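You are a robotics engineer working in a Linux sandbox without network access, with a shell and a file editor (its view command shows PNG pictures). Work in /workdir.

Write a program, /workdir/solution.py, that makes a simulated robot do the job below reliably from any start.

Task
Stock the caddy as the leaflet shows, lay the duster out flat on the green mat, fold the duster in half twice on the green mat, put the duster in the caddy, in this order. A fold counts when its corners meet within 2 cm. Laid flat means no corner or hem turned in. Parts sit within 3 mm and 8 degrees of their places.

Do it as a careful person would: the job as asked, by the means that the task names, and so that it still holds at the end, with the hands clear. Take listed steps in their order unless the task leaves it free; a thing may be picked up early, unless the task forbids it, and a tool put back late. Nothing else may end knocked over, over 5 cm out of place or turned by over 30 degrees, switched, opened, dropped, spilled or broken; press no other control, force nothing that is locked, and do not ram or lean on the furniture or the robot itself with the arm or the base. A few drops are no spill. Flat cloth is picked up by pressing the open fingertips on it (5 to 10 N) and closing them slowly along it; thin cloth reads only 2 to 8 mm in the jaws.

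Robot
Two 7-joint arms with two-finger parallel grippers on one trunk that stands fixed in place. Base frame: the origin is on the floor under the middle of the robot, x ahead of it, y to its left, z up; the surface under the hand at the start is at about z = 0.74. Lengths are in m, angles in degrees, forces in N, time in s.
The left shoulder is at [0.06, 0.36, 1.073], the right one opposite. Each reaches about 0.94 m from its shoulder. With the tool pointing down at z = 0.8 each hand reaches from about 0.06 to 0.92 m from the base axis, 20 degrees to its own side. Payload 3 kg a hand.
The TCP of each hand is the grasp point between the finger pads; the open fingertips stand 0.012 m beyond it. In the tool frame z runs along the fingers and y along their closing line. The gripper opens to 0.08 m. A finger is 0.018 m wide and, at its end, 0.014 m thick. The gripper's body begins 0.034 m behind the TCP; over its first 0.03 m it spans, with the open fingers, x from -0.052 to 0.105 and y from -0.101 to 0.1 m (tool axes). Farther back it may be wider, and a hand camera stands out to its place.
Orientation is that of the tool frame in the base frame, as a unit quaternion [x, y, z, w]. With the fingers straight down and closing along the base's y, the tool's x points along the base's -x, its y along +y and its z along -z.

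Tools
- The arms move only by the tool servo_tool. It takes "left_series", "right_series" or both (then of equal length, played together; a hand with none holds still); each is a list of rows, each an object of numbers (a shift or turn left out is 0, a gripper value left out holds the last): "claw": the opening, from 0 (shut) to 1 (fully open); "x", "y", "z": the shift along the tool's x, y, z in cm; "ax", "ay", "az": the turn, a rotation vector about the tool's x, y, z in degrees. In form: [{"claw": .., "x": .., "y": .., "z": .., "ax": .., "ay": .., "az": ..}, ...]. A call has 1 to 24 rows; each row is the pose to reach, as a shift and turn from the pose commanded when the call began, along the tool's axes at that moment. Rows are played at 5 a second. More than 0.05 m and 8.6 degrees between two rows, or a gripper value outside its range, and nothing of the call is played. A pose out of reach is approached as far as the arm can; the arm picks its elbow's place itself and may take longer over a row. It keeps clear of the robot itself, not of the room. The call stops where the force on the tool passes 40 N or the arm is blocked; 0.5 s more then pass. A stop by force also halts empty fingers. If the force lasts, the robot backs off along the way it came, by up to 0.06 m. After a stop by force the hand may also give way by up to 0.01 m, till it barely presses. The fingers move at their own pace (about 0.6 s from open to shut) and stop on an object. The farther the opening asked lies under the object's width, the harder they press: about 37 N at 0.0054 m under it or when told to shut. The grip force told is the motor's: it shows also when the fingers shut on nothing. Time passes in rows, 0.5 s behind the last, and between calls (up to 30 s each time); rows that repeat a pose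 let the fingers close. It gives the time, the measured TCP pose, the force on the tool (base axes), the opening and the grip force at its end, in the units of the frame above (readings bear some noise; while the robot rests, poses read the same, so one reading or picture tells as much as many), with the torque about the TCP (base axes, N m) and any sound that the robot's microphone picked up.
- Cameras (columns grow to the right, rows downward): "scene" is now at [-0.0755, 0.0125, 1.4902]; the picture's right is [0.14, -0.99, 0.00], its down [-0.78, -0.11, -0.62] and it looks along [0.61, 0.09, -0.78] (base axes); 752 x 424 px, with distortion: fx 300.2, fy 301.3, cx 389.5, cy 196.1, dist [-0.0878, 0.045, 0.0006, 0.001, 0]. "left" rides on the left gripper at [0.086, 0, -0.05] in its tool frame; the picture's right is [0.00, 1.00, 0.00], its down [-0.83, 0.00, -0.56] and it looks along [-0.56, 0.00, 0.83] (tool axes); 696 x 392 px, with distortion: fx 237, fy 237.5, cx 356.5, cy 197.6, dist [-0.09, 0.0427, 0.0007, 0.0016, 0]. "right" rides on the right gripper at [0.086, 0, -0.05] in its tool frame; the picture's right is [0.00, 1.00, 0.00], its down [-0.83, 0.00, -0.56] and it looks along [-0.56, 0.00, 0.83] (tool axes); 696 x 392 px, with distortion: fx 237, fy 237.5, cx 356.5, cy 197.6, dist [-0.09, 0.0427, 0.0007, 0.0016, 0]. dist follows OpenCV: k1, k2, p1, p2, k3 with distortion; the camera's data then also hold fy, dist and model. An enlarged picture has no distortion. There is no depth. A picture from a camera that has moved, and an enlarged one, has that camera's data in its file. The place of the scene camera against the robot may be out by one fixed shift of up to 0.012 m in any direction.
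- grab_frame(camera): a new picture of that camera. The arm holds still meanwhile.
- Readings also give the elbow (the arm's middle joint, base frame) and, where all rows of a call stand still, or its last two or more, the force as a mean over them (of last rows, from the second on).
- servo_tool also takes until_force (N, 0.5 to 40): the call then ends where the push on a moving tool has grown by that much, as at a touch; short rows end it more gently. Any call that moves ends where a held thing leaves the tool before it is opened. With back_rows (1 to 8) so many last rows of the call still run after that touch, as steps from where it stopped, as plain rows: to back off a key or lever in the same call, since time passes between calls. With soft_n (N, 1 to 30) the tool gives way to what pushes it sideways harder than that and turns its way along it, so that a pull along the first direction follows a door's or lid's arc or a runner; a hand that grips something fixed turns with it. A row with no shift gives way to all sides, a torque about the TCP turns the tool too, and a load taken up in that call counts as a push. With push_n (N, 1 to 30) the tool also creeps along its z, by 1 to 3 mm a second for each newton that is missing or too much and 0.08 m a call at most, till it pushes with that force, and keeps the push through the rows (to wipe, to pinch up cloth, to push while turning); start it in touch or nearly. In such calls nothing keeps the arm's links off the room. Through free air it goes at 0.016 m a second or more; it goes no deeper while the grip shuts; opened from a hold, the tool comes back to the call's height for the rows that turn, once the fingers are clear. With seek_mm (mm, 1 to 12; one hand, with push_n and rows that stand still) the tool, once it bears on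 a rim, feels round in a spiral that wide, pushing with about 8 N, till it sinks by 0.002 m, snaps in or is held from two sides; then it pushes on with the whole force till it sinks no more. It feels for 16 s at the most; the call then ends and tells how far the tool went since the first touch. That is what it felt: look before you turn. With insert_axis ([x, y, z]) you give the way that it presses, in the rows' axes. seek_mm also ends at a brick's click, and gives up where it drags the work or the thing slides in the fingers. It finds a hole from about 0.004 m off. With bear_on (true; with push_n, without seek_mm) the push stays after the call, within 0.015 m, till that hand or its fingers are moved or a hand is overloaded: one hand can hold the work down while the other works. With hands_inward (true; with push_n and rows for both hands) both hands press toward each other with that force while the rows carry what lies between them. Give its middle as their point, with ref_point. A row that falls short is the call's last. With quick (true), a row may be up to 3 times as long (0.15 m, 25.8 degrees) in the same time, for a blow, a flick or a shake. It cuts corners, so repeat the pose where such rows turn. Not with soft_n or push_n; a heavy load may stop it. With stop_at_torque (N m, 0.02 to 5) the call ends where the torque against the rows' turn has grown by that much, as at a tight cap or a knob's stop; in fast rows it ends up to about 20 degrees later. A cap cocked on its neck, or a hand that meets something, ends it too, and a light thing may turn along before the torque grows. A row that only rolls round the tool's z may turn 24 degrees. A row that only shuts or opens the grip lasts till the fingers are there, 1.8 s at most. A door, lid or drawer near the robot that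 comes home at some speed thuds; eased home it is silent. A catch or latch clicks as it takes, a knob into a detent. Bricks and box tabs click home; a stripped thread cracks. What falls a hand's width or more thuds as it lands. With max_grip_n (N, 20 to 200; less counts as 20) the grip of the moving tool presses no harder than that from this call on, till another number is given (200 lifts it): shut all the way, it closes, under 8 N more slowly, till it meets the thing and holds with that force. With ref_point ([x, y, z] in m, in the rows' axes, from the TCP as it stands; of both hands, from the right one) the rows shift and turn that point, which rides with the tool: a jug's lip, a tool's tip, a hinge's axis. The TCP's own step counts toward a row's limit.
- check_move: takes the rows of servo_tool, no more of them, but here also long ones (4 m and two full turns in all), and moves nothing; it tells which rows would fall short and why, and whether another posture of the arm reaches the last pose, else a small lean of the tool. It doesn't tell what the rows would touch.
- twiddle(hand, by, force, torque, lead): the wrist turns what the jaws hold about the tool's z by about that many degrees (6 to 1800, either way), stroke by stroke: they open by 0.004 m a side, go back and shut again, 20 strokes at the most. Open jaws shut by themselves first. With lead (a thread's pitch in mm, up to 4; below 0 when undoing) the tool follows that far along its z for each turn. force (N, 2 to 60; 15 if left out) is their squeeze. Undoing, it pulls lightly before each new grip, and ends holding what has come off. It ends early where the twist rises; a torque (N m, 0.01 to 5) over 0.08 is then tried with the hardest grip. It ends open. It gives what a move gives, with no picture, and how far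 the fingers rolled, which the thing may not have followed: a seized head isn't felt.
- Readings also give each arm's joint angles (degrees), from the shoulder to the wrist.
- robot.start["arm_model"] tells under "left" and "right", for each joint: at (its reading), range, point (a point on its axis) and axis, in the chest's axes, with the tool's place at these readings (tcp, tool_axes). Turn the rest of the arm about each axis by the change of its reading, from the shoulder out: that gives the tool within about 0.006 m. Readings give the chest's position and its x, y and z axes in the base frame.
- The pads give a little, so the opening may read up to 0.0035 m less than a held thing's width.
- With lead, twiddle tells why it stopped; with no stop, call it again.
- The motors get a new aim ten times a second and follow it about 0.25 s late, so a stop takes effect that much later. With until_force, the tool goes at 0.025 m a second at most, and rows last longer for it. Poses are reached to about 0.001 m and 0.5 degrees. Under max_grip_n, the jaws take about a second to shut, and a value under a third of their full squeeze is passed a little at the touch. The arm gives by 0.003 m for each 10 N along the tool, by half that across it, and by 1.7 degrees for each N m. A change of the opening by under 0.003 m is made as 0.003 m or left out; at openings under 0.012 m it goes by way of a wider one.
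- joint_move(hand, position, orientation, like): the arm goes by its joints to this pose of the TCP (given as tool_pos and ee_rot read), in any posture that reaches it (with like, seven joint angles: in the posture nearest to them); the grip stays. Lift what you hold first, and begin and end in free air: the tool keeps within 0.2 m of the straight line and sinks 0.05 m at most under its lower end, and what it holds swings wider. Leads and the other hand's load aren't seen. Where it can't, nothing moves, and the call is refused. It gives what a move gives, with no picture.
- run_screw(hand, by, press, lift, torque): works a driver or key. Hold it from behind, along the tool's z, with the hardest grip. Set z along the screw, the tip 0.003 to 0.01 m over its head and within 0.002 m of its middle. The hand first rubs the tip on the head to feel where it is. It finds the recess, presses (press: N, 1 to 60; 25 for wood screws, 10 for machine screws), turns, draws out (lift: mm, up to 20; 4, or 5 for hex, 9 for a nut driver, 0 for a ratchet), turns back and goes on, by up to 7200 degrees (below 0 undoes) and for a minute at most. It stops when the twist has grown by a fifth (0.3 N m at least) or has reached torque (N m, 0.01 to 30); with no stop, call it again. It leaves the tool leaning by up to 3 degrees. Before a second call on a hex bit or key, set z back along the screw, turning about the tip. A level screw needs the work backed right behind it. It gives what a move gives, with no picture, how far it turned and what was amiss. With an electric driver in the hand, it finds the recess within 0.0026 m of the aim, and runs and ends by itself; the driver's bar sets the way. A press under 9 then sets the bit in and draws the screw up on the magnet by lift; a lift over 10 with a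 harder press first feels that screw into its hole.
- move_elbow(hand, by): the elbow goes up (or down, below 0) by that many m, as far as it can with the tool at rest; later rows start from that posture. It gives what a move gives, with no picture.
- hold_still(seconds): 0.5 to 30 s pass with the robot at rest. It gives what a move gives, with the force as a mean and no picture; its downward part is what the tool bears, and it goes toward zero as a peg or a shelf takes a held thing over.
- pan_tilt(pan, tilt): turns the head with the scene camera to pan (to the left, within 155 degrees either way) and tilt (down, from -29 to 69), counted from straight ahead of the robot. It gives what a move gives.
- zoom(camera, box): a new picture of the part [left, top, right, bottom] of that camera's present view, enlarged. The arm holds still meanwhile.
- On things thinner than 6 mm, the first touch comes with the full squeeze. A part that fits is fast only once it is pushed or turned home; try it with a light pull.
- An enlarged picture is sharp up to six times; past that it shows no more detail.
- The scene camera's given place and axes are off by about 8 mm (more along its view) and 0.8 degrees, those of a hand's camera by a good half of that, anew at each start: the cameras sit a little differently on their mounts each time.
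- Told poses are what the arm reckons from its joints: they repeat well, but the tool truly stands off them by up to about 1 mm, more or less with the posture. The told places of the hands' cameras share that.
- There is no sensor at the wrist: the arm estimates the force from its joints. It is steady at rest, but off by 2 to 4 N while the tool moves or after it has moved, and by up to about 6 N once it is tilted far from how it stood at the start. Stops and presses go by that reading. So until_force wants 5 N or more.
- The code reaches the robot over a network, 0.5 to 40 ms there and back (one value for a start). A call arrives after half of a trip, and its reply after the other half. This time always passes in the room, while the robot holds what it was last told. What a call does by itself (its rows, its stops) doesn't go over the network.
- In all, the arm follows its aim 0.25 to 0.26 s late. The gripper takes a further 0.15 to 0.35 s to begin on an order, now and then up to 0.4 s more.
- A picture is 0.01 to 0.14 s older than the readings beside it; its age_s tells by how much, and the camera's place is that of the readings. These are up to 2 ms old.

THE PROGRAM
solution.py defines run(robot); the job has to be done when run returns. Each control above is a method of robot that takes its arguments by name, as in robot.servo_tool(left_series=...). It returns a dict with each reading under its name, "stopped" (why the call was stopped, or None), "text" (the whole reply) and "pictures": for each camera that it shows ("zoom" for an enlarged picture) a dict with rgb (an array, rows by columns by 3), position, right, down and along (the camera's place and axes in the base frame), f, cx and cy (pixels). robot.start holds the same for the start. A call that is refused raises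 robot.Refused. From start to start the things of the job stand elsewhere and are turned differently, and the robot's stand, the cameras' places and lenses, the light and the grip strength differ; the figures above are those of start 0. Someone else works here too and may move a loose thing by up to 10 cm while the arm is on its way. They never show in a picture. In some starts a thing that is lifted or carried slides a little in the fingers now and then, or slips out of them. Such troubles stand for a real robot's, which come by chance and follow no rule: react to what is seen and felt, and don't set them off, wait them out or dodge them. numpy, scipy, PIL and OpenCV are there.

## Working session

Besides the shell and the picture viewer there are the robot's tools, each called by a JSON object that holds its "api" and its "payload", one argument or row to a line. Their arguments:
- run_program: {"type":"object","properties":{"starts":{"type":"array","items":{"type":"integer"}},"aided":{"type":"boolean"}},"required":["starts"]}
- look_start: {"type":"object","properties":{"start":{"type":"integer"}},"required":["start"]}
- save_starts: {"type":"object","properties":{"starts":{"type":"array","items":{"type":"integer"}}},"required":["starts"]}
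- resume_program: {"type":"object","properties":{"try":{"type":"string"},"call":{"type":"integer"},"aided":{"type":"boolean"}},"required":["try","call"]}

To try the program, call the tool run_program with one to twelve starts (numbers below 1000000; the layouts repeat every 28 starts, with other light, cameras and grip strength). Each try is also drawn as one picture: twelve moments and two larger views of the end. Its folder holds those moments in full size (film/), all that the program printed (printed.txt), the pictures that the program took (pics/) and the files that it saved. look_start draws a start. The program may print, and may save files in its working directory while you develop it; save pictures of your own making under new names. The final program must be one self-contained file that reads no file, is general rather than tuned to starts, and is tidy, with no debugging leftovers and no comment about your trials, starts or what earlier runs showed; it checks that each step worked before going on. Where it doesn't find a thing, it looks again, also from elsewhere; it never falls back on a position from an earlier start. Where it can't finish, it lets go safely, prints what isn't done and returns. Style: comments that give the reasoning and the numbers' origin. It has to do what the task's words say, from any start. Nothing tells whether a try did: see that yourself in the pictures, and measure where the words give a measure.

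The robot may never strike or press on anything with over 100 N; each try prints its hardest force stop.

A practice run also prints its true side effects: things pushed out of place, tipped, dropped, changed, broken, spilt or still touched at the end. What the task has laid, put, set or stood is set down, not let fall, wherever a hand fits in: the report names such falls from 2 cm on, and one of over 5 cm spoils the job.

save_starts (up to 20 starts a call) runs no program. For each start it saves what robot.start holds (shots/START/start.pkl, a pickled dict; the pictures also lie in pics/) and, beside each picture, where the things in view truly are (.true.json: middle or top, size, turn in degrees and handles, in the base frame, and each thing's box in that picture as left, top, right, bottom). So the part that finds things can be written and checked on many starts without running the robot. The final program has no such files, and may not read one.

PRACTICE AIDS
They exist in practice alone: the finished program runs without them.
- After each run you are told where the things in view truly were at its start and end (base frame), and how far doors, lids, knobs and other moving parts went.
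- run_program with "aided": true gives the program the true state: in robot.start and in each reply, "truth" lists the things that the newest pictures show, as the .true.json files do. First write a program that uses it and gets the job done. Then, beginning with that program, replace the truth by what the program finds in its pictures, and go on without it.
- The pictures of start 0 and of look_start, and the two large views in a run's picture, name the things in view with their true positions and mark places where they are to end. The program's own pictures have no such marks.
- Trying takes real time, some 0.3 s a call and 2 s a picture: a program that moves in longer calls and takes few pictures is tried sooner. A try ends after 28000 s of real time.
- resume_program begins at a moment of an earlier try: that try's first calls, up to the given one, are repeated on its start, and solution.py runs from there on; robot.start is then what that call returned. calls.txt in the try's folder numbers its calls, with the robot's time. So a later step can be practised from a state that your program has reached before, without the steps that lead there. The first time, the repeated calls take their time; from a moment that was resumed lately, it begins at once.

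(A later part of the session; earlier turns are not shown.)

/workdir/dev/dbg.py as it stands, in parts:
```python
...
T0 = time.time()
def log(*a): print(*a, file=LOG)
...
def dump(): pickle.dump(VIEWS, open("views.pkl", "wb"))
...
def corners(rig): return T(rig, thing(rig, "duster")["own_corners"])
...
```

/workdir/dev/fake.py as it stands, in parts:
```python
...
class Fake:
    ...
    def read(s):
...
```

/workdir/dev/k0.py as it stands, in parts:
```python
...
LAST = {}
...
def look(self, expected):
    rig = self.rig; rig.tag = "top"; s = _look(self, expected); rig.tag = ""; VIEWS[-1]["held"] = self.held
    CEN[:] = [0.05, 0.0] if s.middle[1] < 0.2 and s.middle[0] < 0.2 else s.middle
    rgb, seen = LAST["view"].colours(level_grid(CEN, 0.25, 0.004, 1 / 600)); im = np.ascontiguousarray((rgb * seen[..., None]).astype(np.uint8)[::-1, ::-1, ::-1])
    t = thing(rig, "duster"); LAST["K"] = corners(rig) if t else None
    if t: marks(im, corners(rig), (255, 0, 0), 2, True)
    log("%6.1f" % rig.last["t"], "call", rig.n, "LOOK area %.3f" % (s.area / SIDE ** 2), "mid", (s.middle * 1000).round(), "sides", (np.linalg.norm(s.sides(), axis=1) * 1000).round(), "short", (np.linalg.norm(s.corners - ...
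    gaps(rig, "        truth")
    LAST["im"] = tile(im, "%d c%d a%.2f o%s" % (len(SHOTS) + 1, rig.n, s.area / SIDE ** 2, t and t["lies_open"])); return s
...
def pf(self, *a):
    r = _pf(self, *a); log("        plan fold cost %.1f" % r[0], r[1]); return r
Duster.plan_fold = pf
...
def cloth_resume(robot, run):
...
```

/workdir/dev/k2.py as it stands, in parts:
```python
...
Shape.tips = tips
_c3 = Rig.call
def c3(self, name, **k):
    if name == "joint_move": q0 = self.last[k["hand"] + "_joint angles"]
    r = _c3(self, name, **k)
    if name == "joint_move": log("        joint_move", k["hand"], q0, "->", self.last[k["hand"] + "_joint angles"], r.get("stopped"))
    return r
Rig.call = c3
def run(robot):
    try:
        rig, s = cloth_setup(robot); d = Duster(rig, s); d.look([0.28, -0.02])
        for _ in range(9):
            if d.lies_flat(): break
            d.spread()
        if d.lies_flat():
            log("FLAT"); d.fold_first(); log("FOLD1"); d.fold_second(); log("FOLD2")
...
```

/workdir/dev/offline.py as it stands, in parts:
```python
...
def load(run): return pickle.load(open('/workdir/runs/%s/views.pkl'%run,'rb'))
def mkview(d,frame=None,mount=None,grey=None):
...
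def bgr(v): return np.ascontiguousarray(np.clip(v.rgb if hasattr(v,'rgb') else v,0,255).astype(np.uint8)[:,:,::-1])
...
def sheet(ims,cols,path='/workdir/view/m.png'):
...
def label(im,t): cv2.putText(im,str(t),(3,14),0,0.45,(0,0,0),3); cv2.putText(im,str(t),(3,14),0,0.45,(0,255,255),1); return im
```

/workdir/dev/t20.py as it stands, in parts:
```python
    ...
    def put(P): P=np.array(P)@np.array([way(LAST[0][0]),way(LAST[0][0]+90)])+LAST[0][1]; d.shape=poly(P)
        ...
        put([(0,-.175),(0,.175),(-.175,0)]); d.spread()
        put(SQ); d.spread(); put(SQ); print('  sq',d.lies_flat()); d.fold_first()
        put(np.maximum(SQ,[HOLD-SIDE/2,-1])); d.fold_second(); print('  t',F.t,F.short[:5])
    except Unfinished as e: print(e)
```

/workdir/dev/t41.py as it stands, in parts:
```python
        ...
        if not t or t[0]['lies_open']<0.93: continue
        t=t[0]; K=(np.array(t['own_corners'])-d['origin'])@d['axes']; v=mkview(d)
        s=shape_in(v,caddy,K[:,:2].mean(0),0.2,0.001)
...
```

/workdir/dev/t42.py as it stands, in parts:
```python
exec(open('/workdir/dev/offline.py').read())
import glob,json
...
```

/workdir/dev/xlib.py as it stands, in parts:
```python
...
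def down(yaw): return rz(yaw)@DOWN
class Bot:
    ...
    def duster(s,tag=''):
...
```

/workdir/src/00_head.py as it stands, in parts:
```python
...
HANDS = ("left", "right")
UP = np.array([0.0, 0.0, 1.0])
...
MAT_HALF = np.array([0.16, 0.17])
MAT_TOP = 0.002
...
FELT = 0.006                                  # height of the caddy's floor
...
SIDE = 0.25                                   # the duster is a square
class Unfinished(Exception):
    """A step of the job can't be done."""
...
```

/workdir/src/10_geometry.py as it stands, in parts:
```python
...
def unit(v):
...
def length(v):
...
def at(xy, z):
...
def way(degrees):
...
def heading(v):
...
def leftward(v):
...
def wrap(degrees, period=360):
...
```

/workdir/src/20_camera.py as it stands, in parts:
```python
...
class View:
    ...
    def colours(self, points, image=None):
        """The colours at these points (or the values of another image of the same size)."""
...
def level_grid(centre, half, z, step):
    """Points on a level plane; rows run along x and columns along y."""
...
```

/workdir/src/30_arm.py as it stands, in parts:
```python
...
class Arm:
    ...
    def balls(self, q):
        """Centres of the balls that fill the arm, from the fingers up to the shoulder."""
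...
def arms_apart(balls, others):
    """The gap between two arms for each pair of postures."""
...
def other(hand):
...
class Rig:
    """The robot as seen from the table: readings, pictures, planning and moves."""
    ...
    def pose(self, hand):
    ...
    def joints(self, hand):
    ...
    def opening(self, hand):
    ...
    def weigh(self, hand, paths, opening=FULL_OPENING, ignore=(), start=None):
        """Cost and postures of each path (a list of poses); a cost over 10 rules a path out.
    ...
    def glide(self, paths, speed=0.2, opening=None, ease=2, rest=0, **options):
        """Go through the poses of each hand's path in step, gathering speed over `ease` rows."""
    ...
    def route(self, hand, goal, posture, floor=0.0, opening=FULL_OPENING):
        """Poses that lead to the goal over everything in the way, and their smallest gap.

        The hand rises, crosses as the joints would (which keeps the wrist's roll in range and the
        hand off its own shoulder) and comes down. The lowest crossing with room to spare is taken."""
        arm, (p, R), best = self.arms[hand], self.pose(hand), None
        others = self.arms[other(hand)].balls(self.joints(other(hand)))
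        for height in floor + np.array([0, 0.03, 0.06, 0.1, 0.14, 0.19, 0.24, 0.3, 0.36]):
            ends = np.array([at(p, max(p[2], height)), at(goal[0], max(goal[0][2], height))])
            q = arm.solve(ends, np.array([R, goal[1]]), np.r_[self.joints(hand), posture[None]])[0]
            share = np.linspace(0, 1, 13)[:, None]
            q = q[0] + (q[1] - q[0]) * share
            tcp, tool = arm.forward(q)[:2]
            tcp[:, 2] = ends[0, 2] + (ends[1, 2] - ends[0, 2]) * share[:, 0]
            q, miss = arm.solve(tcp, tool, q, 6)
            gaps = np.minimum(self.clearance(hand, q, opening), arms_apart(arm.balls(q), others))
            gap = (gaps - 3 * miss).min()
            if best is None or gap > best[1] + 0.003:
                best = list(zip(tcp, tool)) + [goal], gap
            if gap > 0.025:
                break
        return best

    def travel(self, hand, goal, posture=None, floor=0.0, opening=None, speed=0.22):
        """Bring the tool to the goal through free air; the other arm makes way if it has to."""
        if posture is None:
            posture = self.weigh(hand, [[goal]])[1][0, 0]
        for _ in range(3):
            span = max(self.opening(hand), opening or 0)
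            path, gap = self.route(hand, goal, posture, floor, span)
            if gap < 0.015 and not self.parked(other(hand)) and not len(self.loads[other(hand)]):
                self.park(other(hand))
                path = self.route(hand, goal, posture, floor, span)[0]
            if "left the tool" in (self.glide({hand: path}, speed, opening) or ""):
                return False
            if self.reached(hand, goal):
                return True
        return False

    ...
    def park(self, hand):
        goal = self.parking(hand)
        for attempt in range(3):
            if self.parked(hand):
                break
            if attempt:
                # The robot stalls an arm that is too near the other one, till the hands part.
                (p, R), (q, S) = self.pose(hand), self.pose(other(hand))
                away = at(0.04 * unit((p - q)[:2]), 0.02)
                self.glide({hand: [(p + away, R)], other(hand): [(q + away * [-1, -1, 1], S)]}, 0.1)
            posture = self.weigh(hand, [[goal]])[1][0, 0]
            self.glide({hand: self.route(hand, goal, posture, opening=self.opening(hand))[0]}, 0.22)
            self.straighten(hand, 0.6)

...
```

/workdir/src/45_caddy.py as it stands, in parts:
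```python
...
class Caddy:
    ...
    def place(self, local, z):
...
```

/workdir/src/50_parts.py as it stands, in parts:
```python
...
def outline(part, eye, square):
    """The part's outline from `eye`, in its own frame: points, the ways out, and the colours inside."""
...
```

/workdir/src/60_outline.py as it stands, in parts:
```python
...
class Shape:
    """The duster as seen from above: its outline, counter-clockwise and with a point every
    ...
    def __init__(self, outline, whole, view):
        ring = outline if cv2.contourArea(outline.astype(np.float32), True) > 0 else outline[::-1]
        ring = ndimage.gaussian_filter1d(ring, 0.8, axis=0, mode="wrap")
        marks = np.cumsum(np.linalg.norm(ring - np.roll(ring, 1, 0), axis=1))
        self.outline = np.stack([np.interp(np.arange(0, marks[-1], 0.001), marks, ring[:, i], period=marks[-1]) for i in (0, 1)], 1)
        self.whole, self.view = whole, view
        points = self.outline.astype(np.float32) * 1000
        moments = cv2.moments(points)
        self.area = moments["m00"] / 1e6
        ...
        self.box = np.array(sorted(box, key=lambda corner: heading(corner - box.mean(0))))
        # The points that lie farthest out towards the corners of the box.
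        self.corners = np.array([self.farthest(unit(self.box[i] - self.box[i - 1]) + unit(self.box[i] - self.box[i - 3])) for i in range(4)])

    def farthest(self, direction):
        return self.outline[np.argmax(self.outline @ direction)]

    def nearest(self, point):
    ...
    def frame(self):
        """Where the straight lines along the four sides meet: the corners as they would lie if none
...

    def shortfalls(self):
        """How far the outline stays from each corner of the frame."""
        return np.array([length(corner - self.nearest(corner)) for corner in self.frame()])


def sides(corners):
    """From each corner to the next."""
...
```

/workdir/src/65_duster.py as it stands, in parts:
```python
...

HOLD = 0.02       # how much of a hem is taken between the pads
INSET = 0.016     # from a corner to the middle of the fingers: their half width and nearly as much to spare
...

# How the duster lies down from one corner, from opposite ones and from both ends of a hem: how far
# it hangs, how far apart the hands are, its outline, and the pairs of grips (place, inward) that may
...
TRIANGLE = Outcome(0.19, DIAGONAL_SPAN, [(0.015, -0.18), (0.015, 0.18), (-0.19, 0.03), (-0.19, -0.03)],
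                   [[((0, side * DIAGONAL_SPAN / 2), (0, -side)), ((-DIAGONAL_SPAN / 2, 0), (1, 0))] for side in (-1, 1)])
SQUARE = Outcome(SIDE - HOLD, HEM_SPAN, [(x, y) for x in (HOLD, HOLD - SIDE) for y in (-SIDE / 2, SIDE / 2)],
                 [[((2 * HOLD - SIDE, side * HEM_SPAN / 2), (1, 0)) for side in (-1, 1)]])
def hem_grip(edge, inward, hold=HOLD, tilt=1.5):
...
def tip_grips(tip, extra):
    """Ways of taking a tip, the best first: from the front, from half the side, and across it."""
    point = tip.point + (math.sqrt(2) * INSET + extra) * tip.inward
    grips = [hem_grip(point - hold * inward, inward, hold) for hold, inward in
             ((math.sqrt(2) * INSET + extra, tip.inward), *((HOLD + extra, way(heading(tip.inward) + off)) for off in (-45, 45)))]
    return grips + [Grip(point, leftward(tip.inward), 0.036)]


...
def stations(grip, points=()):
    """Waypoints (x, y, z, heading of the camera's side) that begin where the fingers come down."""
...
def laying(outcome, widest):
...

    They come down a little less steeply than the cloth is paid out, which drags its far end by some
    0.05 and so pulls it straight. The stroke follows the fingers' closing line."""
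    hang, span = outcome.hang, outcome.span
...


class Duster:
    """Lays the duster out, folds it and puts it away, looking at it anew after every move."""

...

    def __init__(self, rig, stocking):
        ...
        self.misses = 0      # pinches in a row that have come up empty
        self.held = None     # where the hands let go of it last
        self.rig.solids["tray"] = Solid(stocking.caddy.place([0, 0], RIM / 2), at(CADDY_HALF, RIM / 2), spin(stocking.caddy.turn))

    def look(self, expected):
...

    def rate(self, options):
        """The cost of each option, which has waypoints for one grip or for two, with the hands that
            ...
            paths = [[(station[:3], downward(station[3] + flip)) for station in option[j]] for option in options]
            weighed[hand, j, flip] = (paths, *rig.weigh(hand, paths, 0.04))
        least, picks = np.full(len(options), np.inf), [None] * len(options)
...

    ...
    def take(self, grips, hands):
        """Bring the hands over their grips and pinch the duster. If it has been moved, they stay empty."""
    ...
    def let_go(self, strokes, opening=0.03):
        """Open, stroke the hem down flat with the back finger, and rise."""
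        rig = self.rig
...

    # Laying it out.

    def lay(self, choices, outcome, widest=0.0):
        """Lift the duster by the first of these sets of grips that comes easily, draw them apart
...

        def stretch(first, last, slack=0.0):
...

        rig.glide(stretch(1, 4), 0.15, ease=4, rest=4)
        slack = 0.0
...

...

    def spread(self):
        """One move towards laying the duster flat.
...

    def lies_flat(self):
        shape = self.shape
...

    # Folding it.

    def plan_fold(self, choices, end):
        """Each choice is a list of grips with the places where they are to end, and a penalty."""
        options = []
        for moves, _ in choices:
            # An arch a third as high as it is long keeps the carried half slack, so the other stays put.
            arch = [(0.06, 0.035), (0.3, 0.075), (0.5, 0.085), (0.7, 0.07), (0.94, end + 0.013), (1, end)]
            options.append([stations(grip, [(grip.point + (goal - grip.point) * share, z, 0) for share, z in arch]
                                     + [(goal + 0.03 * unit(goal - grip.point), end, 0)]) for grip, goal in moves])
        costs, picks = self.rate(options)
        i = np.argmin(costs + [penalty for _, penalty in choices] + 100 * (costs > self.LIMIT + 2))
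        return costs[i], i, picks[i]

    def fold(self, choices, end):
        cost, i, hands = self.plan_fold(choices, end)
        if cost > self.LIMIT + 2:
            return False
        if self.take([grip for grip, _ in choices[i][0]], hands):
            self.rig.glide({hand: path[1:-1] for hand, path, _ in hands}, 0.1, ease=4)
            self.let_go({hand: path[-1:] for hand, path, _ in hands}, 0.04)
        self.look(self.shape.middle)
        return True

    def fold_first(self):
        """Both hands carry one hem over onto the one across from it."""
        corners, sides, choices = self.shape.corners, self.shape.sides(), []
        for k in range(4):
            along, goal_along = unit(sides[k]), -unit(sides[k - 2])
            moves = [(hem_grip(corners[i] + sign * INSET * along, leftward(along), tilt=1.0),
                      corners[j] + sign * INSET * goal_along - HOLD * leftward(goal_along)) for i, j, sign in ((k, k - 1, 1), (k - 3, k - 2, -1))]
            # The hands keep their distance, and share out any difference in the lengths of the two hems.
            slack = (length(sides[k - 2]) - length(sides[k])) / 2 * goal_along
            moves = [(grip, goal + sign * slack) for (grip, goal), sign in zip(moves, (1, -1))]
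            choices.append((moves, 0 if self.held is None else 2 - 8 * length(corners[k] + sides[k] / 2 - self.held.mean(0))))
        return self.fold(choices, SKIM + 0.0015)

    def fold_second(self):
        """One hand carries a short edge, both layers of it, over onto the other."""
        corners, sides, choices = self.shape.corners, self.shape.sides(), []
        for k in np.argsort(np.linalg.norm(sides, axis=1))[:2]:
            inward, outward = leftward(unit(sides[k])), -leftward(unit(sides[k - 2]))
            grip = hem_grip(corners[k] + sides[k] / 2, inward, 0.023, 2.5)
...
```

View /workdir/view/m.png

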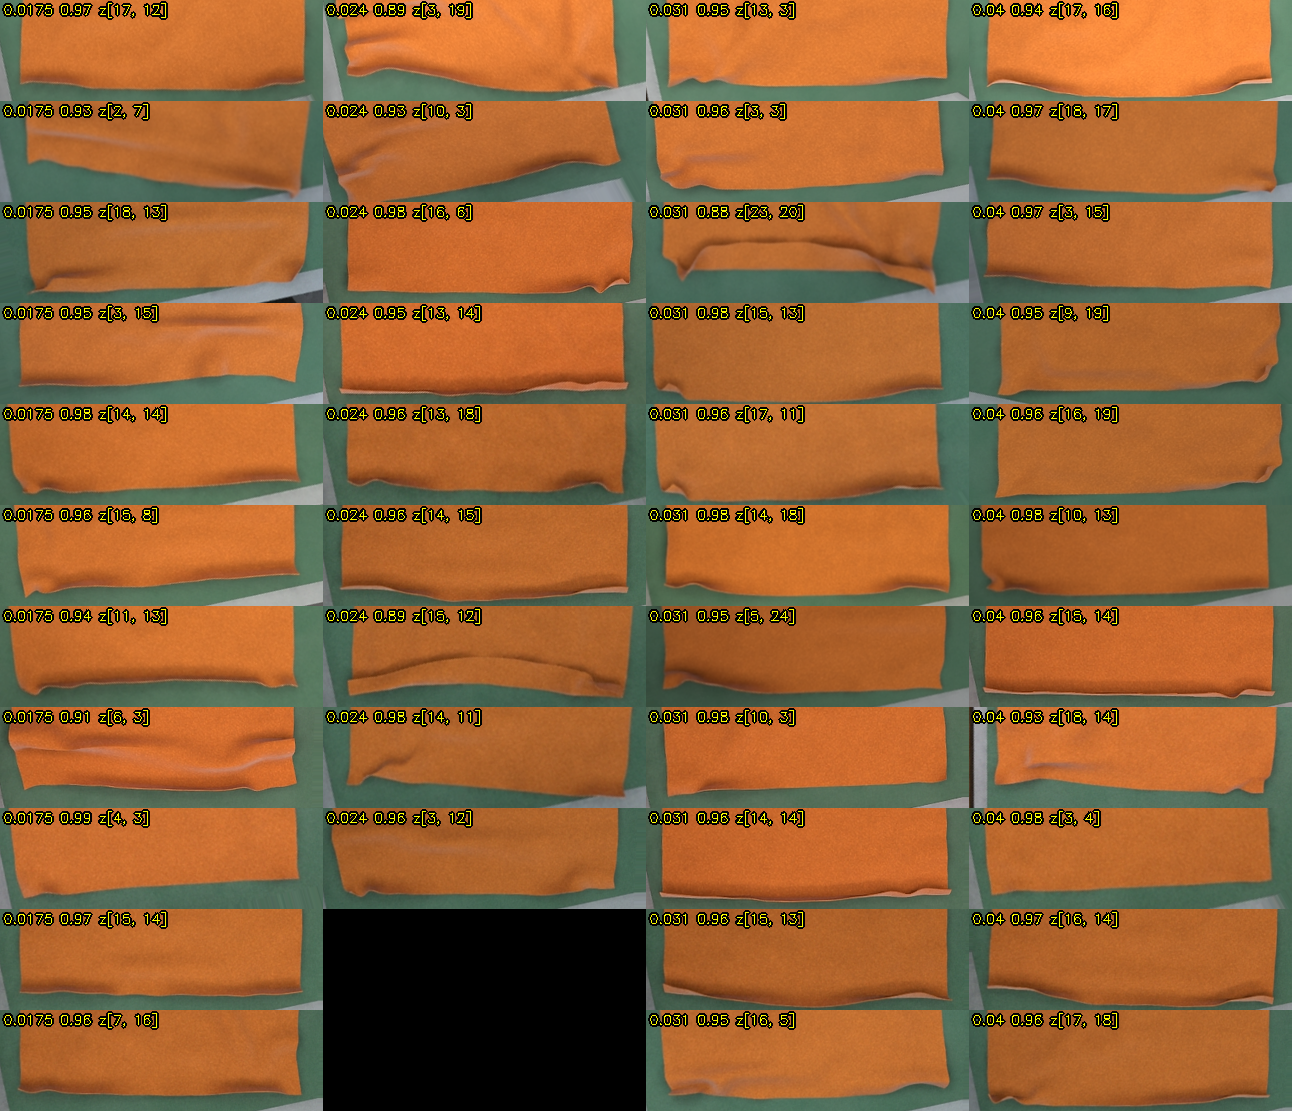

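```bash
cd /workdir; python3 - <<'E'
p='src/30_arm.py'; s=open(p).read()
s=s.replace('''        hand off its own shoulder) and comes down. The lowest crossing with room to spare is taken."""''','''        hand off its own shoulder) and comes down. The lowest crossing with room to spare is taken;
        if there is none, as along the wall, the hand is drawn in towards its shoulder on the way."""''')
s=s.replace('''        for height in floor + np.array([0, 0.03, 0.06, 0.1, 0.14, 0.19, 0.24, 0.3, 0.36]):
''','''        for pull, height in itertools.product((0, 0.08, 0.16), floor + np.array([0, 0.03, 0.06, 0.1, 0.14, 0.19, 0.24, 0.3, 0.36])):
''')
s=s.replace('''            tcp[:, 2] = ends[0, 2] + (ends[1, 2] - ends[0, 2]) * share[:, 0]
''','''            tcp += pull * np.minimum(1, 4 * np.minimum(share, 1 - share)) * unit(arm.shoulder - ends.mean(0))
            tcp[:, 2] = ends[0, 2] + (ends[1, 2] - ends[0, 2]) * share[:, 0]
''')
s=s.replace('''        for _ in range(3):
            span = max(self.opening(hand), opening or 0)
            path, gap = self.route(hand, goal, posture, floor, span)
            if gap < 0.015 and not''','''        for attempt in range(3):
            span = max(self.opening(hand), opening or 0)
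            path, gap = self.route(hand, goal, posture, floor, span)
            if (gap < 0.015 or attempt) and not''')
open(p,'w').write(s)

p='src/60_outline.py'; s=open(p).read()
s=s.replace('''        # The points that lie farthest out towards the corners of the box.
        self.corners = np.array([self.farthest(unit(self.box[i] - self.box[i - 1]) + unit(self.box[i] - self.box[i - 3])) for i in range(4)])

    def farthest(self, direction):
        return self.outline[np.argmax(self.outline @ direction)]
''','''        self.corners = self.frame()
        self.sides = sides(self.corners)
        self.lengths = np.linalg.norm(self.sides, axis=1)
        self.shortfalls = np.array([length(corner - self.nearest(corner)) for corner in self.corners])
''')
s=s.replace('''
    def shortfalls(self):
        """How far the outline stays from each corner of the frame."""
        return np.array([length(corner - self.nearest(corner)) for corner in self.frame()])
''','''
    def facing(self, direction):
        """The number of the side that faces this way."""
        return int(np.argmax(self.sides @ leftward(direction) / self.lengths))
''')
open(p,'w').write(s)

p='src/65_duster.py'; s=open(p).read()
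a=s.index('HOLD = 0.02 '); b=s.index('# How the duster lies down')
s=s[:a]+'''HOLD = 0.026      # how much of a hem is taken between the pads
INSET = 0.024     # from the end of a hem to the middle of the fingers
TIP_HOLD = 0.023  # how much of a tip is taken; from the side, a little less
SKIM = 0.0185     # the TCP's height at which the fingertips pass 2 mm over one layer on the mat
LAYER = 0.002     # what each further layer adds
STROKE = 0.037    # takes the back finger over what was between the pads
HEM_SPAN = SIDE - math.sqrt(2) * TIP_HOLD
DIAGONAL_SPAN = math.sqrt(2) * HEM_SPAN

'''+s[b:]
s=s.replace('''    point = tip.point + (math.sqrt(2) * INSET + extra) * tip.inward
    grips = [hem_grip(point - hold * inward, inward, hold) for hold, inward in
             ((math.sqrt(2) * INSET + extra, tip.inward), *((HOLD + extra, way(heading(tip.inward) + off)) for off in (-45, 45)))]
''','''    point = tip.point + (TIP_HOLD + extra) * tip.inward
    ways = [(TIP_HOLD + extra - 0.003 * bool(off), way(heading(tip.inward) + off)) for off in (0, -45, 45)]
    grips = [hem_grip(point - hold * inward, inward, hold) for hold, inward in ways]
''')
a=s.index('    0.05 and so pulls'); b=s.index('class Duster:')
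s=s[:a]+'''    0.05 and so pulls it straight. The stroke runs out over the corners."""
    hang, span = outcome.hang, min(outcome.span, widest)
    top, low = max(hang + 0.045, 0.31), SKIM if outcome is SQUARE else SKIM + LAYER
    stroke = 0 if outcome is TRIANGLE else STROKE
    return [(hang + 0.05, top, widest), (hang + 0.05, hang + 0.03, span), (hang + 0.01, hang, span), (0.045, low + 0.018, span),
            (0.02, low, span), (0, low, span), (-stroke, low, span + 0.04 * bool(span))]


'''+s[b:]
s=s.replace('''        self.held = None     # where the hands let go of it last
''','''        self.held = None     # where the hands let go of it last
        self.folds = []      # the ways in which it has been folded
''')
s=s.replace('''    def rate(self, options):''','''    def rate(self, options, ignore=()):''').replace('rig.weigh(hand, paths, 0.04))','rig.weigh(hand, paths, 0.04, ignore))')
s=s.replace('''    # Laying it out.
''','''    def carry(self, paths, speed, **options):
        """Go along the paths for as long as both hands have the duster. A bunched pinch settles
        thinner under the load, which the robot takes for a loss."""
        rig, hand = self.rig, next(iter(paths))
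        while "left the tool" in (rig.glide(paths, speed, **options) or "") and all(map(self.has_cloth, paths)):
            distances = [length(p - rig.pose(hand)[0]) for p, _ in paths[hand]]
            first = min(int(np.argmin(distances)) + 1, len(distances) - 1)
            paths = {each: path[first:] for each, path in paths.items()}
        return all(map(self.has_cloth, paths))

    def put_back(self, hands):
        """A hand has lost the duster: the other one sets its part down where it took it."""
        lows = {hand: [path[1], path[0]] for hand, path, _ in hands}
        if any(map(self.has_cloth, lows)):
            self.rig.glide(lows, 0.1)
        self.let_go({hand: [] for hand in lows})

    # Laying it out.
''')
a=s.index('        rig.glide(stretch(1, 4)'); b=s.index('    def spread(self)')
s=s[:a]+'''        if not self.carry(stretch(1, 4), 0.15, ease=4, rest=4) and rig.pose(hands[0][0])[0][2] < 0.15:
            self.put_back(hands)
            self.look(self.shape.middle)
            return True
        slack = 0.0
        if len(hands) == 2:
            rig.glide(stretch(3, 5), 0.012, ease=1, until_force=5)
            slack = max(0.0, min(outcome.span, widest) - length(rig.pose("left")[0] - rig.pose("right")[0]))
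        self.carry(stretch(5, -1, slack), 0.11, ease=3)
        self.held = np.array([rig.pose(hand)[0][:2] for hand, _, _ in hands])
        self.let_go(stretch(-1, None, slack))
        self.look(place[2])
        return True

    def hem_grips(self, k, hold=HOLD):
        """A grip near each end of a side."""
        shape, along = self.shape, unit(self.shape.sides[k])
        return [hem_grip(shape.nearest(shape.corners[i] + sign * INSET * along), leftward(along), hold) for i, sign in ((k, 1), (k - 3, -1))]

    def lay_by_hem(self):
        """Lay a duster that lies nearly open down anew, from its soundest hem."""
        shape = self.shape
        doubts = np.abs(shape.lengths - SIDE) + shape.shortfalls + np.roll(shape.shortfalls, -1)
        if self.held is not None:
            doubts -= 0.3 * np.linalg.norm(shape.corners + shape.sides / 2 - self.held.mean(0), axis=1)
        hold = HOLD + 0.003 * (self.misses % 2)
        return any(self.lay([self.hem_grips(k, hold)], SQUARE, SIDE - 2 * INSET + 0.008) for k in np.argsort(doubts))

    def smooth(self, k):
        """Stroke a corner that curls in outwards, along the diagonal and just over the cloth."""
        rig, corner, outward = self.rig, self.shape.corners[k], unit(self.shape.corners[k] - self.shape.middle)
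        ends = [(corner - 0.05 * outward, SKIM + 0.08), (corner - 0.05 * outward, SKIM - 0.0005), (corner + 0.008 * outward, SKIM - 0.0005)]
        costs, picks = self.rate([[[(*xy, z, heading(outward) + side) for xy, z in ends]] for side in (90, 60, 120, 30, 150, 0)])
        best = np.argmin(costs + 0.3 * np.arange(len(costs)))
        (hand, path, posture), = picks[best]
        if costs[best] < self.LIMIT and rig.travel(hand, path[0], posture, opening=0.002):
            rig.glide({hand: [(path[1][0] + 0.012 * UP, path[1][1])]}, 0.15)
            rig.glide({hand: path[1:]}, 0.04, ease=1)
            rig.glide({hand: [(at(path[2][0], 0.12), path[2][1])]}, 0.15)

'''+s[b:]
a=s.index('    def lies_flat(self)'); b=s.index('    # Folding it.')
s=s[:a]+'''    def lies_open(self):
        """With its thickness, the flat duster shows 5 mm larger than it is, and so 4 % in area. A hem
        that stands on edge takes 10 mm or more off that."""
        shape = self.shape
        return shape.area > 0.99 * SIDE ** 2 and shape.lengths.min() > SIDE - 0.007 and (np.abs(shape.outline) < MAT_HALF).all()

    def lies_flat(self):
        """A corner that only curls up stays within 9 mm of where the hems meet; one that is turned in doesn't."""
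        return self.lies_open() and self.shape.shortfalls.max() < 0.009

'''+s[b:]
a=s.index('    def plan_fold(self')
s=s[:a]+'''    def plan_fold(self, choices, end):
        """Each choice is a list of grips, with where each is to end and the stroke from there, and a penalty."""
        # An arch a third as high as it is long keeps the carried half slack, so the other stays put.
        arch = [(0.06, 0.035), (0.3, 0.075), (0.5, 0.085), (0.7, 0.07), (0.94, end + 0.013), (1, end)]
        options = [[stations(grip, [(grip.point + (goal - grip.point) * share, z, 0) for share, z in arch] + [(goal + stroke, end, 0)])
                    for grip, goal, stroke in moves] for moves, _ in choices]
        costs, picks = self.rate(options)
        i = np.argmin(costs + [penalty for _, penalty in choices] + 100 * (costs > self.LIMIT + 2))
        return costs[i], choices[i][0], picks[i]

    def fold(self, choices, end):
        """Make the fold that comes easiest. False if the duster has only been pinched in vain or put back."""
        cost, moves, hands = self.plan_fold(choices, end)
        if cost > self.LIMIT + 2:
            return False
        done = self.take([grip for grip, _, _ in moves], hands)
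        if done and self.carry({hand: path[1:-1] for hand, path, _ in hands}, 0.1, ease=4):
            self.let_go({hand: path[-1:] for hand, path, _ in hands})
            self.folds.append(moves[0][0].inward)
        elif done:
            self.put_back(hands)
            done = False
        self.look(self.shape.middle)
        return done

    def fold_first(self):
        """Both hands carry one hem over onto the one across from it, and 4 mm on, by which it curls back."""
        shape, choices = self.shape, []
        for k in range(4):
            along = -unit(shape.sides[k - 2])
            grips, middle = self.hem_grips(k), shape.corners[k - 2] + shape.sides[k - 2] / 2 - (HOLD - TUNE["over1"]) * leftward(along)
            half = length(grips[1].point - grips[0].point) / 2
            moves = [(grip, middle + sign * half * along, STROKE * leftward(along) + sign * 0.02 * along) for grip, sign in zip(grips, (-1, 1))]
            choices.append((moves, 0 if self.held is None else TUNE["far"] * (2 - 8 * length(shape.corners[k] + shape.sides[k] / 2 - self.held.mean(0)))))
        return self.fold(choices, SKIM + LAYER)

    def fold_second(self):
        """One hand carries a short edge, both layers of it, over onto the other. It takes it near the
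        end that has the corners, since these are to meet."""
        shape, choices, hold = self.shape, [], TUNE["hold2"]
        hems = shape.facing(self.folds[0])
        for k, start, end in ((hems - 1, hems, hems - 3), (hems - 3, hems - 3, hems)):
            inward, onward = leftward(unit(shape.sides[k])), unit(shape.corners[end] - shape.corners[start])
            aside = TUNE["inset2"] * leftward(unit(shape.sides[hems]))
            grip = hem_grip(shape.nearest(shape.corners[start] + aside), inward, hold, TUNE["tilt2"])
            goal = shape.corners[end] + aside - (hold - TUNE["over2"]) * onward
            choices.append(([(grip, goal, (hold + 0.011) * onward - 0.6 * aside)], 1 + inward[1]))
        return self.fold(choices, SKIM + 3 * LAYER)

    # Putting it away.

    def stow(self):
        """Take the folded duster by the middle of an edge and lay it down in the tray."""
        rig, shape, caddy, hold = self.rig, self.shape, self.stocking.caddy, TUNE["hold3"]
        k = shape.facing(TUNE["edge3"] * self.folds[1])
        inward = leftward(unit(shape.sides[k]))
        edge = shape.corners[k] + shape.sides[k] / 2 + TUNE["aside3"] * self.folds[0]
        grip, options = hem_grip(shape.nearest(edge), inward, hold, TUNE["tilt3"]), []
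        low = SKIM + FELT - MAT_TOP + 3 * LAYER
        for direction in caddy.turn + np.arange(0, 360, 90):
            turn = wrap(direction + TUNE["flip3"] - heading(inward))
            end = caddy.place(caddy.TRAY_MIDDLE, 0)[:2] + (SIDE / 4 - hold - 0.005) * way(direction) + TUNE["aside3"] * way(heading(self.folds[0]) + turn)
            steps = [(grip.point + 0.01 * inward, 0.05, 0), (grip.point + 0.06 * inward, 0.13, 0), (grip.point + 0.08 * inward, 0.23, 0)]
            steps += [(end - before * way(direction), z, turn) for before, z in
                      ((0.11, 0.23), (0.11, 0.135), (0.09, 0.115), (0.03, low + 0.02), (0.012, low), (0, low), (-0.028, low))]
            options.append([stations(grip, steps)])
        costs, picks = self.rate(options, ["tray"])
        hands = picks[np.argmin(costs)]
        if costs.min() > self.LIMIT + 2:
            raise Unfinished("the hands can't get into the tray")
        (hand, path, _), = hands
        if self.take([grip], hands):
            self.carry({hand: path[1:5]}, 0.1, ease=4, rest=4)
            self.carry({hand: path[5:-1]}, 0.07, ease=3)
            self.let_go({hand: path[-1:]}, 0.028)
        self.look(rig.pose(hand)[0][:2])


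TUNE = dict(over1=0.004, far=1, hold2=0.028, inset2=0.04, tilt2=4.0, over2=0.004, hold3=0.028, edge3=-1, aside3=0.0, tilt3=6.0, flip3=180)
'''
open(p,'w').write(s)
p='dev/k0.py'; s=open(p).read()
s=s.replace('(np.linalg.norm(s.sides(), axis=1) * 1000).round(), "short", (np.linalg.norm(s.corners - s.box, axis=1) * 1000).round()','(s.lengths * 1000).round(), "short", (s.shortfalls * 1000).round()')
s=s.replace('log("        plan fold cost %.1f" % r[0], r[1]); return r','log("        plan fold cost %.1f" % r[0], [(h, (path[0][0][:2]*1000).round().tolist(), (path[-2][0][:2]*1000).round().tolist()) for h, path, _ in r[2]]); return r')
s+='''
_c3 = Rig.call
def c3(self, name, **k):
    r = _c3(self, name, **k)
    if "meet the other arm" in r.get("text", ""): log("        model gap %.3f" % arms_apart(*(self.arms[h].balls(self.joints(h)) for h in HANDS))[0], [((self.pose(h)[0] * 1000).round().tolist(), self.last[h + "_joint angles"]) for h in HANDS])
    return r
Rig.call = c3
_tips = Shape.tips
def tips(self, held):
    out = _tips(self, held); K = LAST.get("K")
    if K is not None: log("        tips", [((t.point * 1000).round().astype(int).tolist(), round(float(t.chance), 2), "c%d:%d" % (np.argmin(np.linalg.norm(K[:, :2] - t.point, axis=1)), 1000 * np.linalg.norm(K[:, :2] - t.point, axis=1).min())) for t in sorted(out, key=lambda t: -t.chance)[:5]])
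    return out
Shape.tips = tips
'''
open(p,'w').write(s)
E
cat > dev/k7.py <<'E'
def run(robot):
    try:
        rig, s = cloth_resume(robot, "032_start14"); d = Duster(rig, s); d.look([0, 0]); d.held = np.array([[-0.1, -0.1], [-0.1, 0.1]])
        log("flat?", d.lies_open(), d.lies_flat())
        if d.fold_first():
            log("FOLD1")
            if d.fold_second(): log("FOLD2"); d.stow(); log("STOWED")
    except Unfinished as e: log("UNFINISHED", e); print(e)
    finally: dump(); log("real %.0f" % (time.time() - T0))
E
sed -i "s/put(SQ); print('  sq',d.lies_flat()); d.fold_first()/put(SQ); print('  sq',d.lies_flat()); d.smooth(0); d.smooth(2); d.fold_first()/; s/d.fold_second(); print/d.fold_second(); put(np.maximum(SQ,[HOLD-SIDE\/2,0])); _r=d.rate; d.rate=lambda *a:(lambda r:(print('   stow',r[0].round(1)),r)[1])(_r(*a)); d.stow(); print/" dev/t20.py
./mk.sh dev/dbg.py dev/k0.py dev/k7.py; python3 dev/t20.py 0 14 4 23 2>&1 | cut -c1-200; grep -n "held\|LOOK" runs/033_start14/log.txt | tail -5 | cut -c1-200
```

```text
0
   plan 0.33 cost 0.0 (150, [0.0, 0.0], 0.0) [('right', [208.0, -22.0], -108, [-130.0, 75.0])] 2.1s
   plan 0.19 cost 0.0 (60, [0.0, -0.02], 0.2) [('left', [-142.0, 83.0], 63, [-89.0, 133.0]), ('right', [145.0, -84.0], -120, [177.0, -21.0])] 4.4s
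   plan 0.224 cost 1.4 (168, [0.0, -0.009], 0.1) [('right', [-40.0, -89.0], 151, [-119.0, -95.0]), ('left', [187.0, -31.0], 85, [-74.0, 118.0])] 4.8s
   plan 0.224 cost 3.7 (168, [0.0, -0.009], 0.1) [('right', [92.0, -132.0], -102, [-119.0, -91.0]), ('left', [134.0, 66.0], 78, [-75.0, 114.0])] 4.0s
  sq True
   fold cost 3.7 [('right', [92.0, -132.0], -102, [-122.0, -86.0]), ('left', [134.0, 66.0], 78, [-80.0, 111.0])]
   fold cost 0.1 [('left', [-60.0, 121.0], -12, [-104.0, -90.0])]
   stow [25.6  4.9  7.5  4.9]
  t 273.0999999999945 []
14
   plan 0.33 cost 0.0 (330, [0.04, 0.0], 0.4) [('left', [208.0, -22.0], -108, [170.0, -75.0])] 1.9s
   plan 0.19 cost 0.3 (60, [0.0, -0.02], 4.5) [('right', [182.0, -83.0], -117, [177.0, -21.0]), ('left', [-105.0, 84.0], 60, [-89.0, 133.0])] 3.9s
   plan 0.224 cost 13.3 (6, [0.009, 0.009], 0.2) [('right', [-40.0, -89.0], 151, [119.0, -89.0]), ('left', [182.0, -20.0], 130, [96.0, 127.0])] 4.7s
   plan 0.224 cost 1.5 (168, [0.0, 0.0], 0.0) [('right', [-40.0, -89.0], -29, [-119.0, -86.0]), ('left', [-103.0, 137.0], -141, [-74.0, 127.0])] 3.9s
   plan 0.224 cost 3.0 (168, [0.0, 0.0], 0.0) [('right', [92.0, -123.0], -102, [-119.0, -82.0]), ('left', [134.0, 75.0], 78, [-75.0, 123.0])] 4.0s
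  sq True
   fold cost 3.0 [('right', [92.0, -123.0], -102, [-122.0, -77.0]), ('left', [134.0, 75.0], 78, [-80.0, 120.0])]
   fold cost 0.1 [('right', [-60.0, 130.0], -12, [-104.0, -81.0])]
   stow [14.   4.9  6.1  4.9]
  t 303.9999999999932 [(58.7, 'left', 0.009), (67.6, 'left', 0.006), (67.8, 'left', 0.009), (68.7, 'left', 0.006), (68.9, 'left', 0.009)]
4
   plan 0.33 cost 0.0 (150, [0.0, 0.0], 0.0) [('right', [208.0, -22.0], -108, [-130.0, 75.0])] 2.0s
   plan 0.19 cost 0.0 (60, [0.0, -0.02], 5.2) [('left', [-142.0, 83.0], 63, [-89.0, 133.0]), ('right', [145.0, -84.0], -120, [177.0, -21.0])] 3.9s
   plan 0.224 cost 9.2 (258, [0.0, 0.0], 0.1) [('right', [-40.0, -89.0], 151, [86.0, -119.0]), ('left', [-103.0, 137.0], 39, [-127.0, -74.0])] 4.5s
   plan 0.19 cost 0.1 (60, [0.0, -0.02], 5.2) [('right', [187.0, -31.0], -95, [177.0, -21.0]), ('left', [-103.0, 137.0], 39, [-89.0, 133.0])] 2.6s
   plan 0.224 cost 9.6 (258, [0.0, 0.009], 0.6) [('left', [-151.0, -80.0], 150, [-123.0, -66.0]), ('right', [24.0, -181.0], 150, [82.0, -110.0])] 3.6s
   plan 0.224 cost 9.7 (258, [0.0, 0.009], 0.6) [('right', [140.0, 20.0], 150, [82.0, -110.0]), ('left', [-35.0, 121.0], 150, [-123.0, -66.0])] 3.9s
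   plan 0.224 cost 9.1 (258, [0.0, 0.0], 0.1) [('right', [27.0, -190.0], 152, [86.0, -119.0]), ('left', [-169.0, -73.0], 104, [-127.0, -74.0])] 3.7s
   plan 0.224 cost 9.2 (258, [0.0, 0.0], 0.1) [('right', [157.0, 14.0], 104, [86.0, -119.0]), ('left', [-50.0, 133.0], -165, [-127.0, -74.0])] 3.9s
   plan 0.19 cost 0.3 (60, [0.0, -0.02], 5.2) [('right', [27.0, -190.0], 152, [177.0, -21.0]), ('left', [-50.0, 133.0], 15, [-89.0, 133.0])] 2.7s
  sq False
   fold cost 3.9 [('left', [-151.0, -80.0], 150, [-42.0, 110.0]), ('right', [24.0, -181.0], 150, [133.0, 9.0])]
   fold cost 0.0 [('right', [-63.0, 101.0], -120, [124.0, -7.0])]
   stow [14.   4.9  6.1  4.9]
  t 244.0999999999959 []
23
   plan 0.33 cost 0.0 (225, [0.0, 0.0], 0.1) [('left', [208.0, -22.0], -108, [-106.0, -106.0])] 2.0s
   plan 0.19 cost 5.8 (135, [0.06, -0.04], 1.7) [('right', [-117.0, -116.0], -42, [-111.0, -87.0]), ('left', [118.0, 118.0], 135, [107.0, 131.0])] 3.8s
   plan 0.224 cost 6.5 (168, [0.0, 0.0], 0.0) [('right', [116.0, -96.0], -134, [-119.0, -86.0]), ('left', [126.0, 129.0], -65, [-74.0, 127.0])] 4.7s
   plan 0.224 cost 8.6 (168, [0.0, 0.009], 0.1) [('right', [92.0, -123.0], -102, [-119.0, -73.0]), ('left', [134.0, 75.0], 78, [-75.0, 132.0])] 3.9s
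   plan 0.224 cost 8.2 (168, [0.0, 0.009], 0.1) [('left', [-123.0, -93.0], 168, [-75.0, 132.0]), ('right', [75.0, -135.0], -12, [-119.0, -73.0])] 4.0s
   plan 0.224 cost 8.0 (168, [0.0, 0.009], 0.1) [('left', [-92.0, 123.0], 78, [-75.0, 132.0]), ('right', [-134.0, -75.0], -102, [-119.0, -73.0])] 3.8s
   plan 0.224 cost 7.1 (168, [0.0, 0.0], 0.0) [('left', [142.0, 92.0], 125, [-74.0, 127.0]), ('right', [80.0, -142.0], -13, [-119.0, -86.0])] 4.1s
   plan 0.224 cost 9.4 (168, [0.0, 0.0], 0.0) [('left', [-142.0, -92.0], 123, [-74.0, 127.0]), ('right', [83.0, -128.0], -58, [-119.0, -86.0])] 3.8s
   plan 0.224 cost 6.6 (168, [0.0, 0.0], 0.0) [('left', [-80.0, 142.0], 167, [-74.0, 127.0]), ('right', [-142.0, -92.0], -57, [-119.0, -86.0])] 3.8s
  sq True
   fold cost 7.5 [('left', [-92.0, 123.0], 78, [122.0, 77.0]), ('right', [-134.0, -75.0], -102, [80.0, -120.0])]
Traceback (most recent call last):
  File "/workdir/dev/t20.py", line 28, in <module>
    put(np.maximum(SQ,[HOLD-SIDE/2,-1])); d.fold_second(); put(np.maximum(SQ,[HOLD-SIDE/2,0])); _r=d.rate; d.rate=lambda *a:(lambda r:(print('   stow',r[0].round(1)),r)[1])(_r(*a)); d.stow(); print(' 
                                          ~~~~~~~~~~~~~^^
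  File "/workdir/solution.py", line 1879, in fold_second
    hems = shape.facing(self.folds[0])
                        ~~~~~~~~~~^^^
IndexError: list index out of range
1: 240.2 call 4 LOOK area 0.984 mid [-12.   8.] sides [247. 248. 229. 245.] short [10.  6.  9. 14.] real 634
13: 297.9 call 51 LOOK area 1.019 mid [ 6. 10.] sides [249. 249. 243. 249.] short [ 3.  9. 13.  7.] real 815
19: 340.8 call 67 LOOK area 0.979 mid [ 1. 13.] sides [225. 250. 245. 250.] short [ 4. 29. 11.  5.] real 901
```

{"api": "resume_program", "payload": {
  "try": "033_start14",
  "call": 143,
  "aided": true
}}

```text
start 14: the program ran to its end; ended at 447 s after 73 calls; force stops 0; side effects: none; picture: runs/036_start14/film.png
truly, at the start (base frame, m): graphite tube middle [0.66, 0.592, 0.767], turned -173.0 degrees; brass slide middle [0.458, 0.623, 0.77], turned -165.0 degrees; fret oil bottle middle [0.521, 0.616, 0.777], turned 9.0 degrees; string wax stick middle [0.66, 0.635, 0.774], turned -116.0 degrees; guitar polish bottle middle [0.664, 0.446, 0.785], turned -166.0 degrees; soundhole humidifier middle [0.707, 0.603, 0.777], turned 29.0 degrees; duster middle [0.775, 0.093, 0.754], its own corners [[0.725, 0.155, 0.741], [0.673, 0.104, 0.752], [0.881, 0.059, 0.741], [0.804, 0.184, 0.742]], 36% lying open; green mat top [0.487, 0.167, 0.742], turned 90.0 degrees; caddy top [0.472, 0.473, 0.746], turned 90.0 degrees; thumb nut middle [0.635, -0.21, 0.886], turned -90.0 degrees; burnt valve middle [0.635, -0.172, 0.829], turned -90.0 degrees; retainer bar middle [0.635, -0.21, 0.874], turned -90.0 degrees; burnt valve middle [0.635, -0.248, 0.829], turned -90.0 degrees; pickup cover middle [0.467, 0.818, 0.751], turned -90.0 degrees; amplifier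 chassis middle [0.67, -0.21, 0.815], turned -90.0 degrees
truly, at the end (base frame, m): graphite tube middle [0.66, 0.592, 0.767], turned -173.0 degrees; brass slide middle [0.458, 0.623, 0.77], turned -165.0 degrees; fret oil bottle middle [0.521, 0.616, 0.777], turned 9.0 degrees; string wax stick middle [0.66, 0.635, 0.774], turned -116.0 degrees; guitar polish bottle middle [0.664, 0.446, 0.785], turned -166.0 degrees; soundhole humidifier middle [0.707, 0.603, 0.777], turned 29.0 degrees; duster middle [0.475, 0.46, 0.753], its own corners [[0.411, 0.414, 0.759], [0.424, 0.419, 0.746], [0.409, 0.421, 0.753], [0.428, 0.392, 0.766]], 27% lying open; green mat top [0.487, 0.167, 0.742], turned 90.0 degrees; caddy top [0.472, 0.473, 0.746], turned 90.0 degrees; pole piece middle [0.597, 0.794, 0.76], turned -90.0 degrees; pole piece middle [0.647, 0.794, 0.76], turned -90.0 degrees; pole piece middle [0.597, 0.827, 0.76], turned -90.0 degrees; pole piece middle [0.647, 0.827, 0.76], turned -90.0 degrees; pole piece middle [0.597, 0.86, 0.76], turned -90.0 degrees; pole piece middle [0.647, 0.86, 0.76], turned -90.0 degrees; pickup cover middle [0.467, 0.818, 0.751], turned -90.0 degrees
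the duster can't be found
```

```bash
cd /workdir; cut -c1-250 runs/036_start14/log.txt; cat > dev/zv.py <<'E'
exec(open('/workdir/dev/offline.py').read())
# enlarged top views (with true corners) of the LOOKs of some runs: zv.py size first:last run...
W=int(sys.argv[1]); sl=slice(*[int(x) if x else None for x in sys.argv[2].split(':')]); ims=[]; rows=[]
for run in sys.argv[3:]:
    V=[d for d in load(run) if 'held' in d][sl]; row=[]
    for d in V:
        t=[t for t in d['truth'] or [] if t['name']=='duster']; v=mkview(d)
        K=(np.array(t[0]['own_corners'])-d['origin'])@d['axes']; c=(np.array(t[0]['middle'])-d['origin'])@d['axes']; h=0.17 if t[0]['lies_open']>0.33 else 0.11
        im=bgr(v.colours(level_grid(c[:2],h,0.006,2*h/W))[0][::-1,::-1])[:W,:W].copy()
        for i,k in enumerate(K): 
            u=(int((h-(k[1]-c[1]))/(2*h)*W),int((h-(k[0]-c[0]))/(2*h)*W)); cv2.circle(im,u,2,(255,0,0),-1); cv2.putText(im,str(i),(u[0]+3,u[1]-3),0,.35,(255,0,0),1)
        g=sorted(int(1000*length(K[i]-K[j])) for i in range(4) for j in range(i))
        row.append(label(im,'%s %.2f %s'%(run[9:],t[0]['lies_open'],g[:2] if t[0]['lies_open']>0.33 else g[-1])))
    rows.append(row)
n=max(map(len,rows)); per=max(1,1700//(W*n))
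sheet([r[i] if i<len(r) else np.zeros((W,W,3),np.uint8) for r in rows for i in range(n)],n*per)
E
python3 dev/zv.py 450 : 036_start14
```

```text
 304.4 call 6 LOOK area 1.019 mid [ 6. 10.] sides [261. 258. 246. 249.] short [ 6.  7. 12.  2.] real 5
        truth open 0.97 top 0.017 [[-102, 148, 10], [-138, -95, 9], [108, -128, 3], [134, 113, 17]] gaps [245, 347, 248, 238, 342, 243]
flat? True False
        plan fold cost 2.9 [('right', [105.0, -106.0], [-119.0, -79.0]), ('left', [134.0, 99.0], [-78.0, 124.0])]
        pinch right True w 1.8 z 15.6 F [ 3.  1. -1.] open 34
        pinch left True w 2.2 z 16.0 F [ 3. -1. -1.] open 34
 332.8 call 17 take True [('right', [88.0, -104.0], 'slide', 1.8), ('left', [117.0, 102.0], 'slide', 2.2)]
        let go span 0.207 [('right', 1.8, [-119.0, -80.0, 19.0]), ('left', 2.2, [-78.0, 123.0, 21.0])]
 352.4 call 26 LOOK area 0.522 mid [-65.  21.] sides [129. 259. 127. 257.] short [8. 0. 1. 8.] real 65
        truth open 0.5 top 0.018 [[-95, 153, 7], [-138, -94, 8], [-135, -98, 17], [-97, 143, 3]] gaps [250, 254, 10, 10, 240, 244]
FOLD1
        plan fold cost 1.2 [('right', [-74.0, 141.0], [-105.0, -81.0])]
        pinch right True w 2.9 z 17.9 F [1. 0. 2.] open 36
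 378.8 call 34 take True [('right', [-75.0, 123.0], 'slide', 2.9)]
        let go  [('right', 2.7, [-103.0, -80.0, 26.0])]
 391.7 call 41 LOOK area 0.256 mid [-82. -53.] sides [133. 105. 141. 138.] short [20.  1.  3.  6.] real 116
        truth open 0.25 top 0.039 [[-133, -104, 31], [-140, -91, 3], [-151, -91, 11], [-129, -109, 21]] gaps [31, 29, 13, 11, 27, 30]
FOLD2
        pinch left True w 2.2 z 18.5 F [0. 2. 1.] open 36
 413.4 call 49 take True [('left', [-76.0, -22.0], 'slide', 2.2)]
        let go  [('left', 2.2, [-15.0, 332.0, 28.0])]
UNFINISHED the duster can't be found
real 203Traceback (most recent call last):
  File "/workdir/dev/zv.py", line 8, in <module>
    K=(np.array(t[0]['own_corners'])-d['origin'])@d['axes']; c=(np.array(t[0]['middle'])-d['origin'])@d['axes']; h=0.17 if t[0]['lies_open']>0.33 else 0.11
                                                                         ~~~~^^^^^^^^^^
KeyError: 'middle'
```

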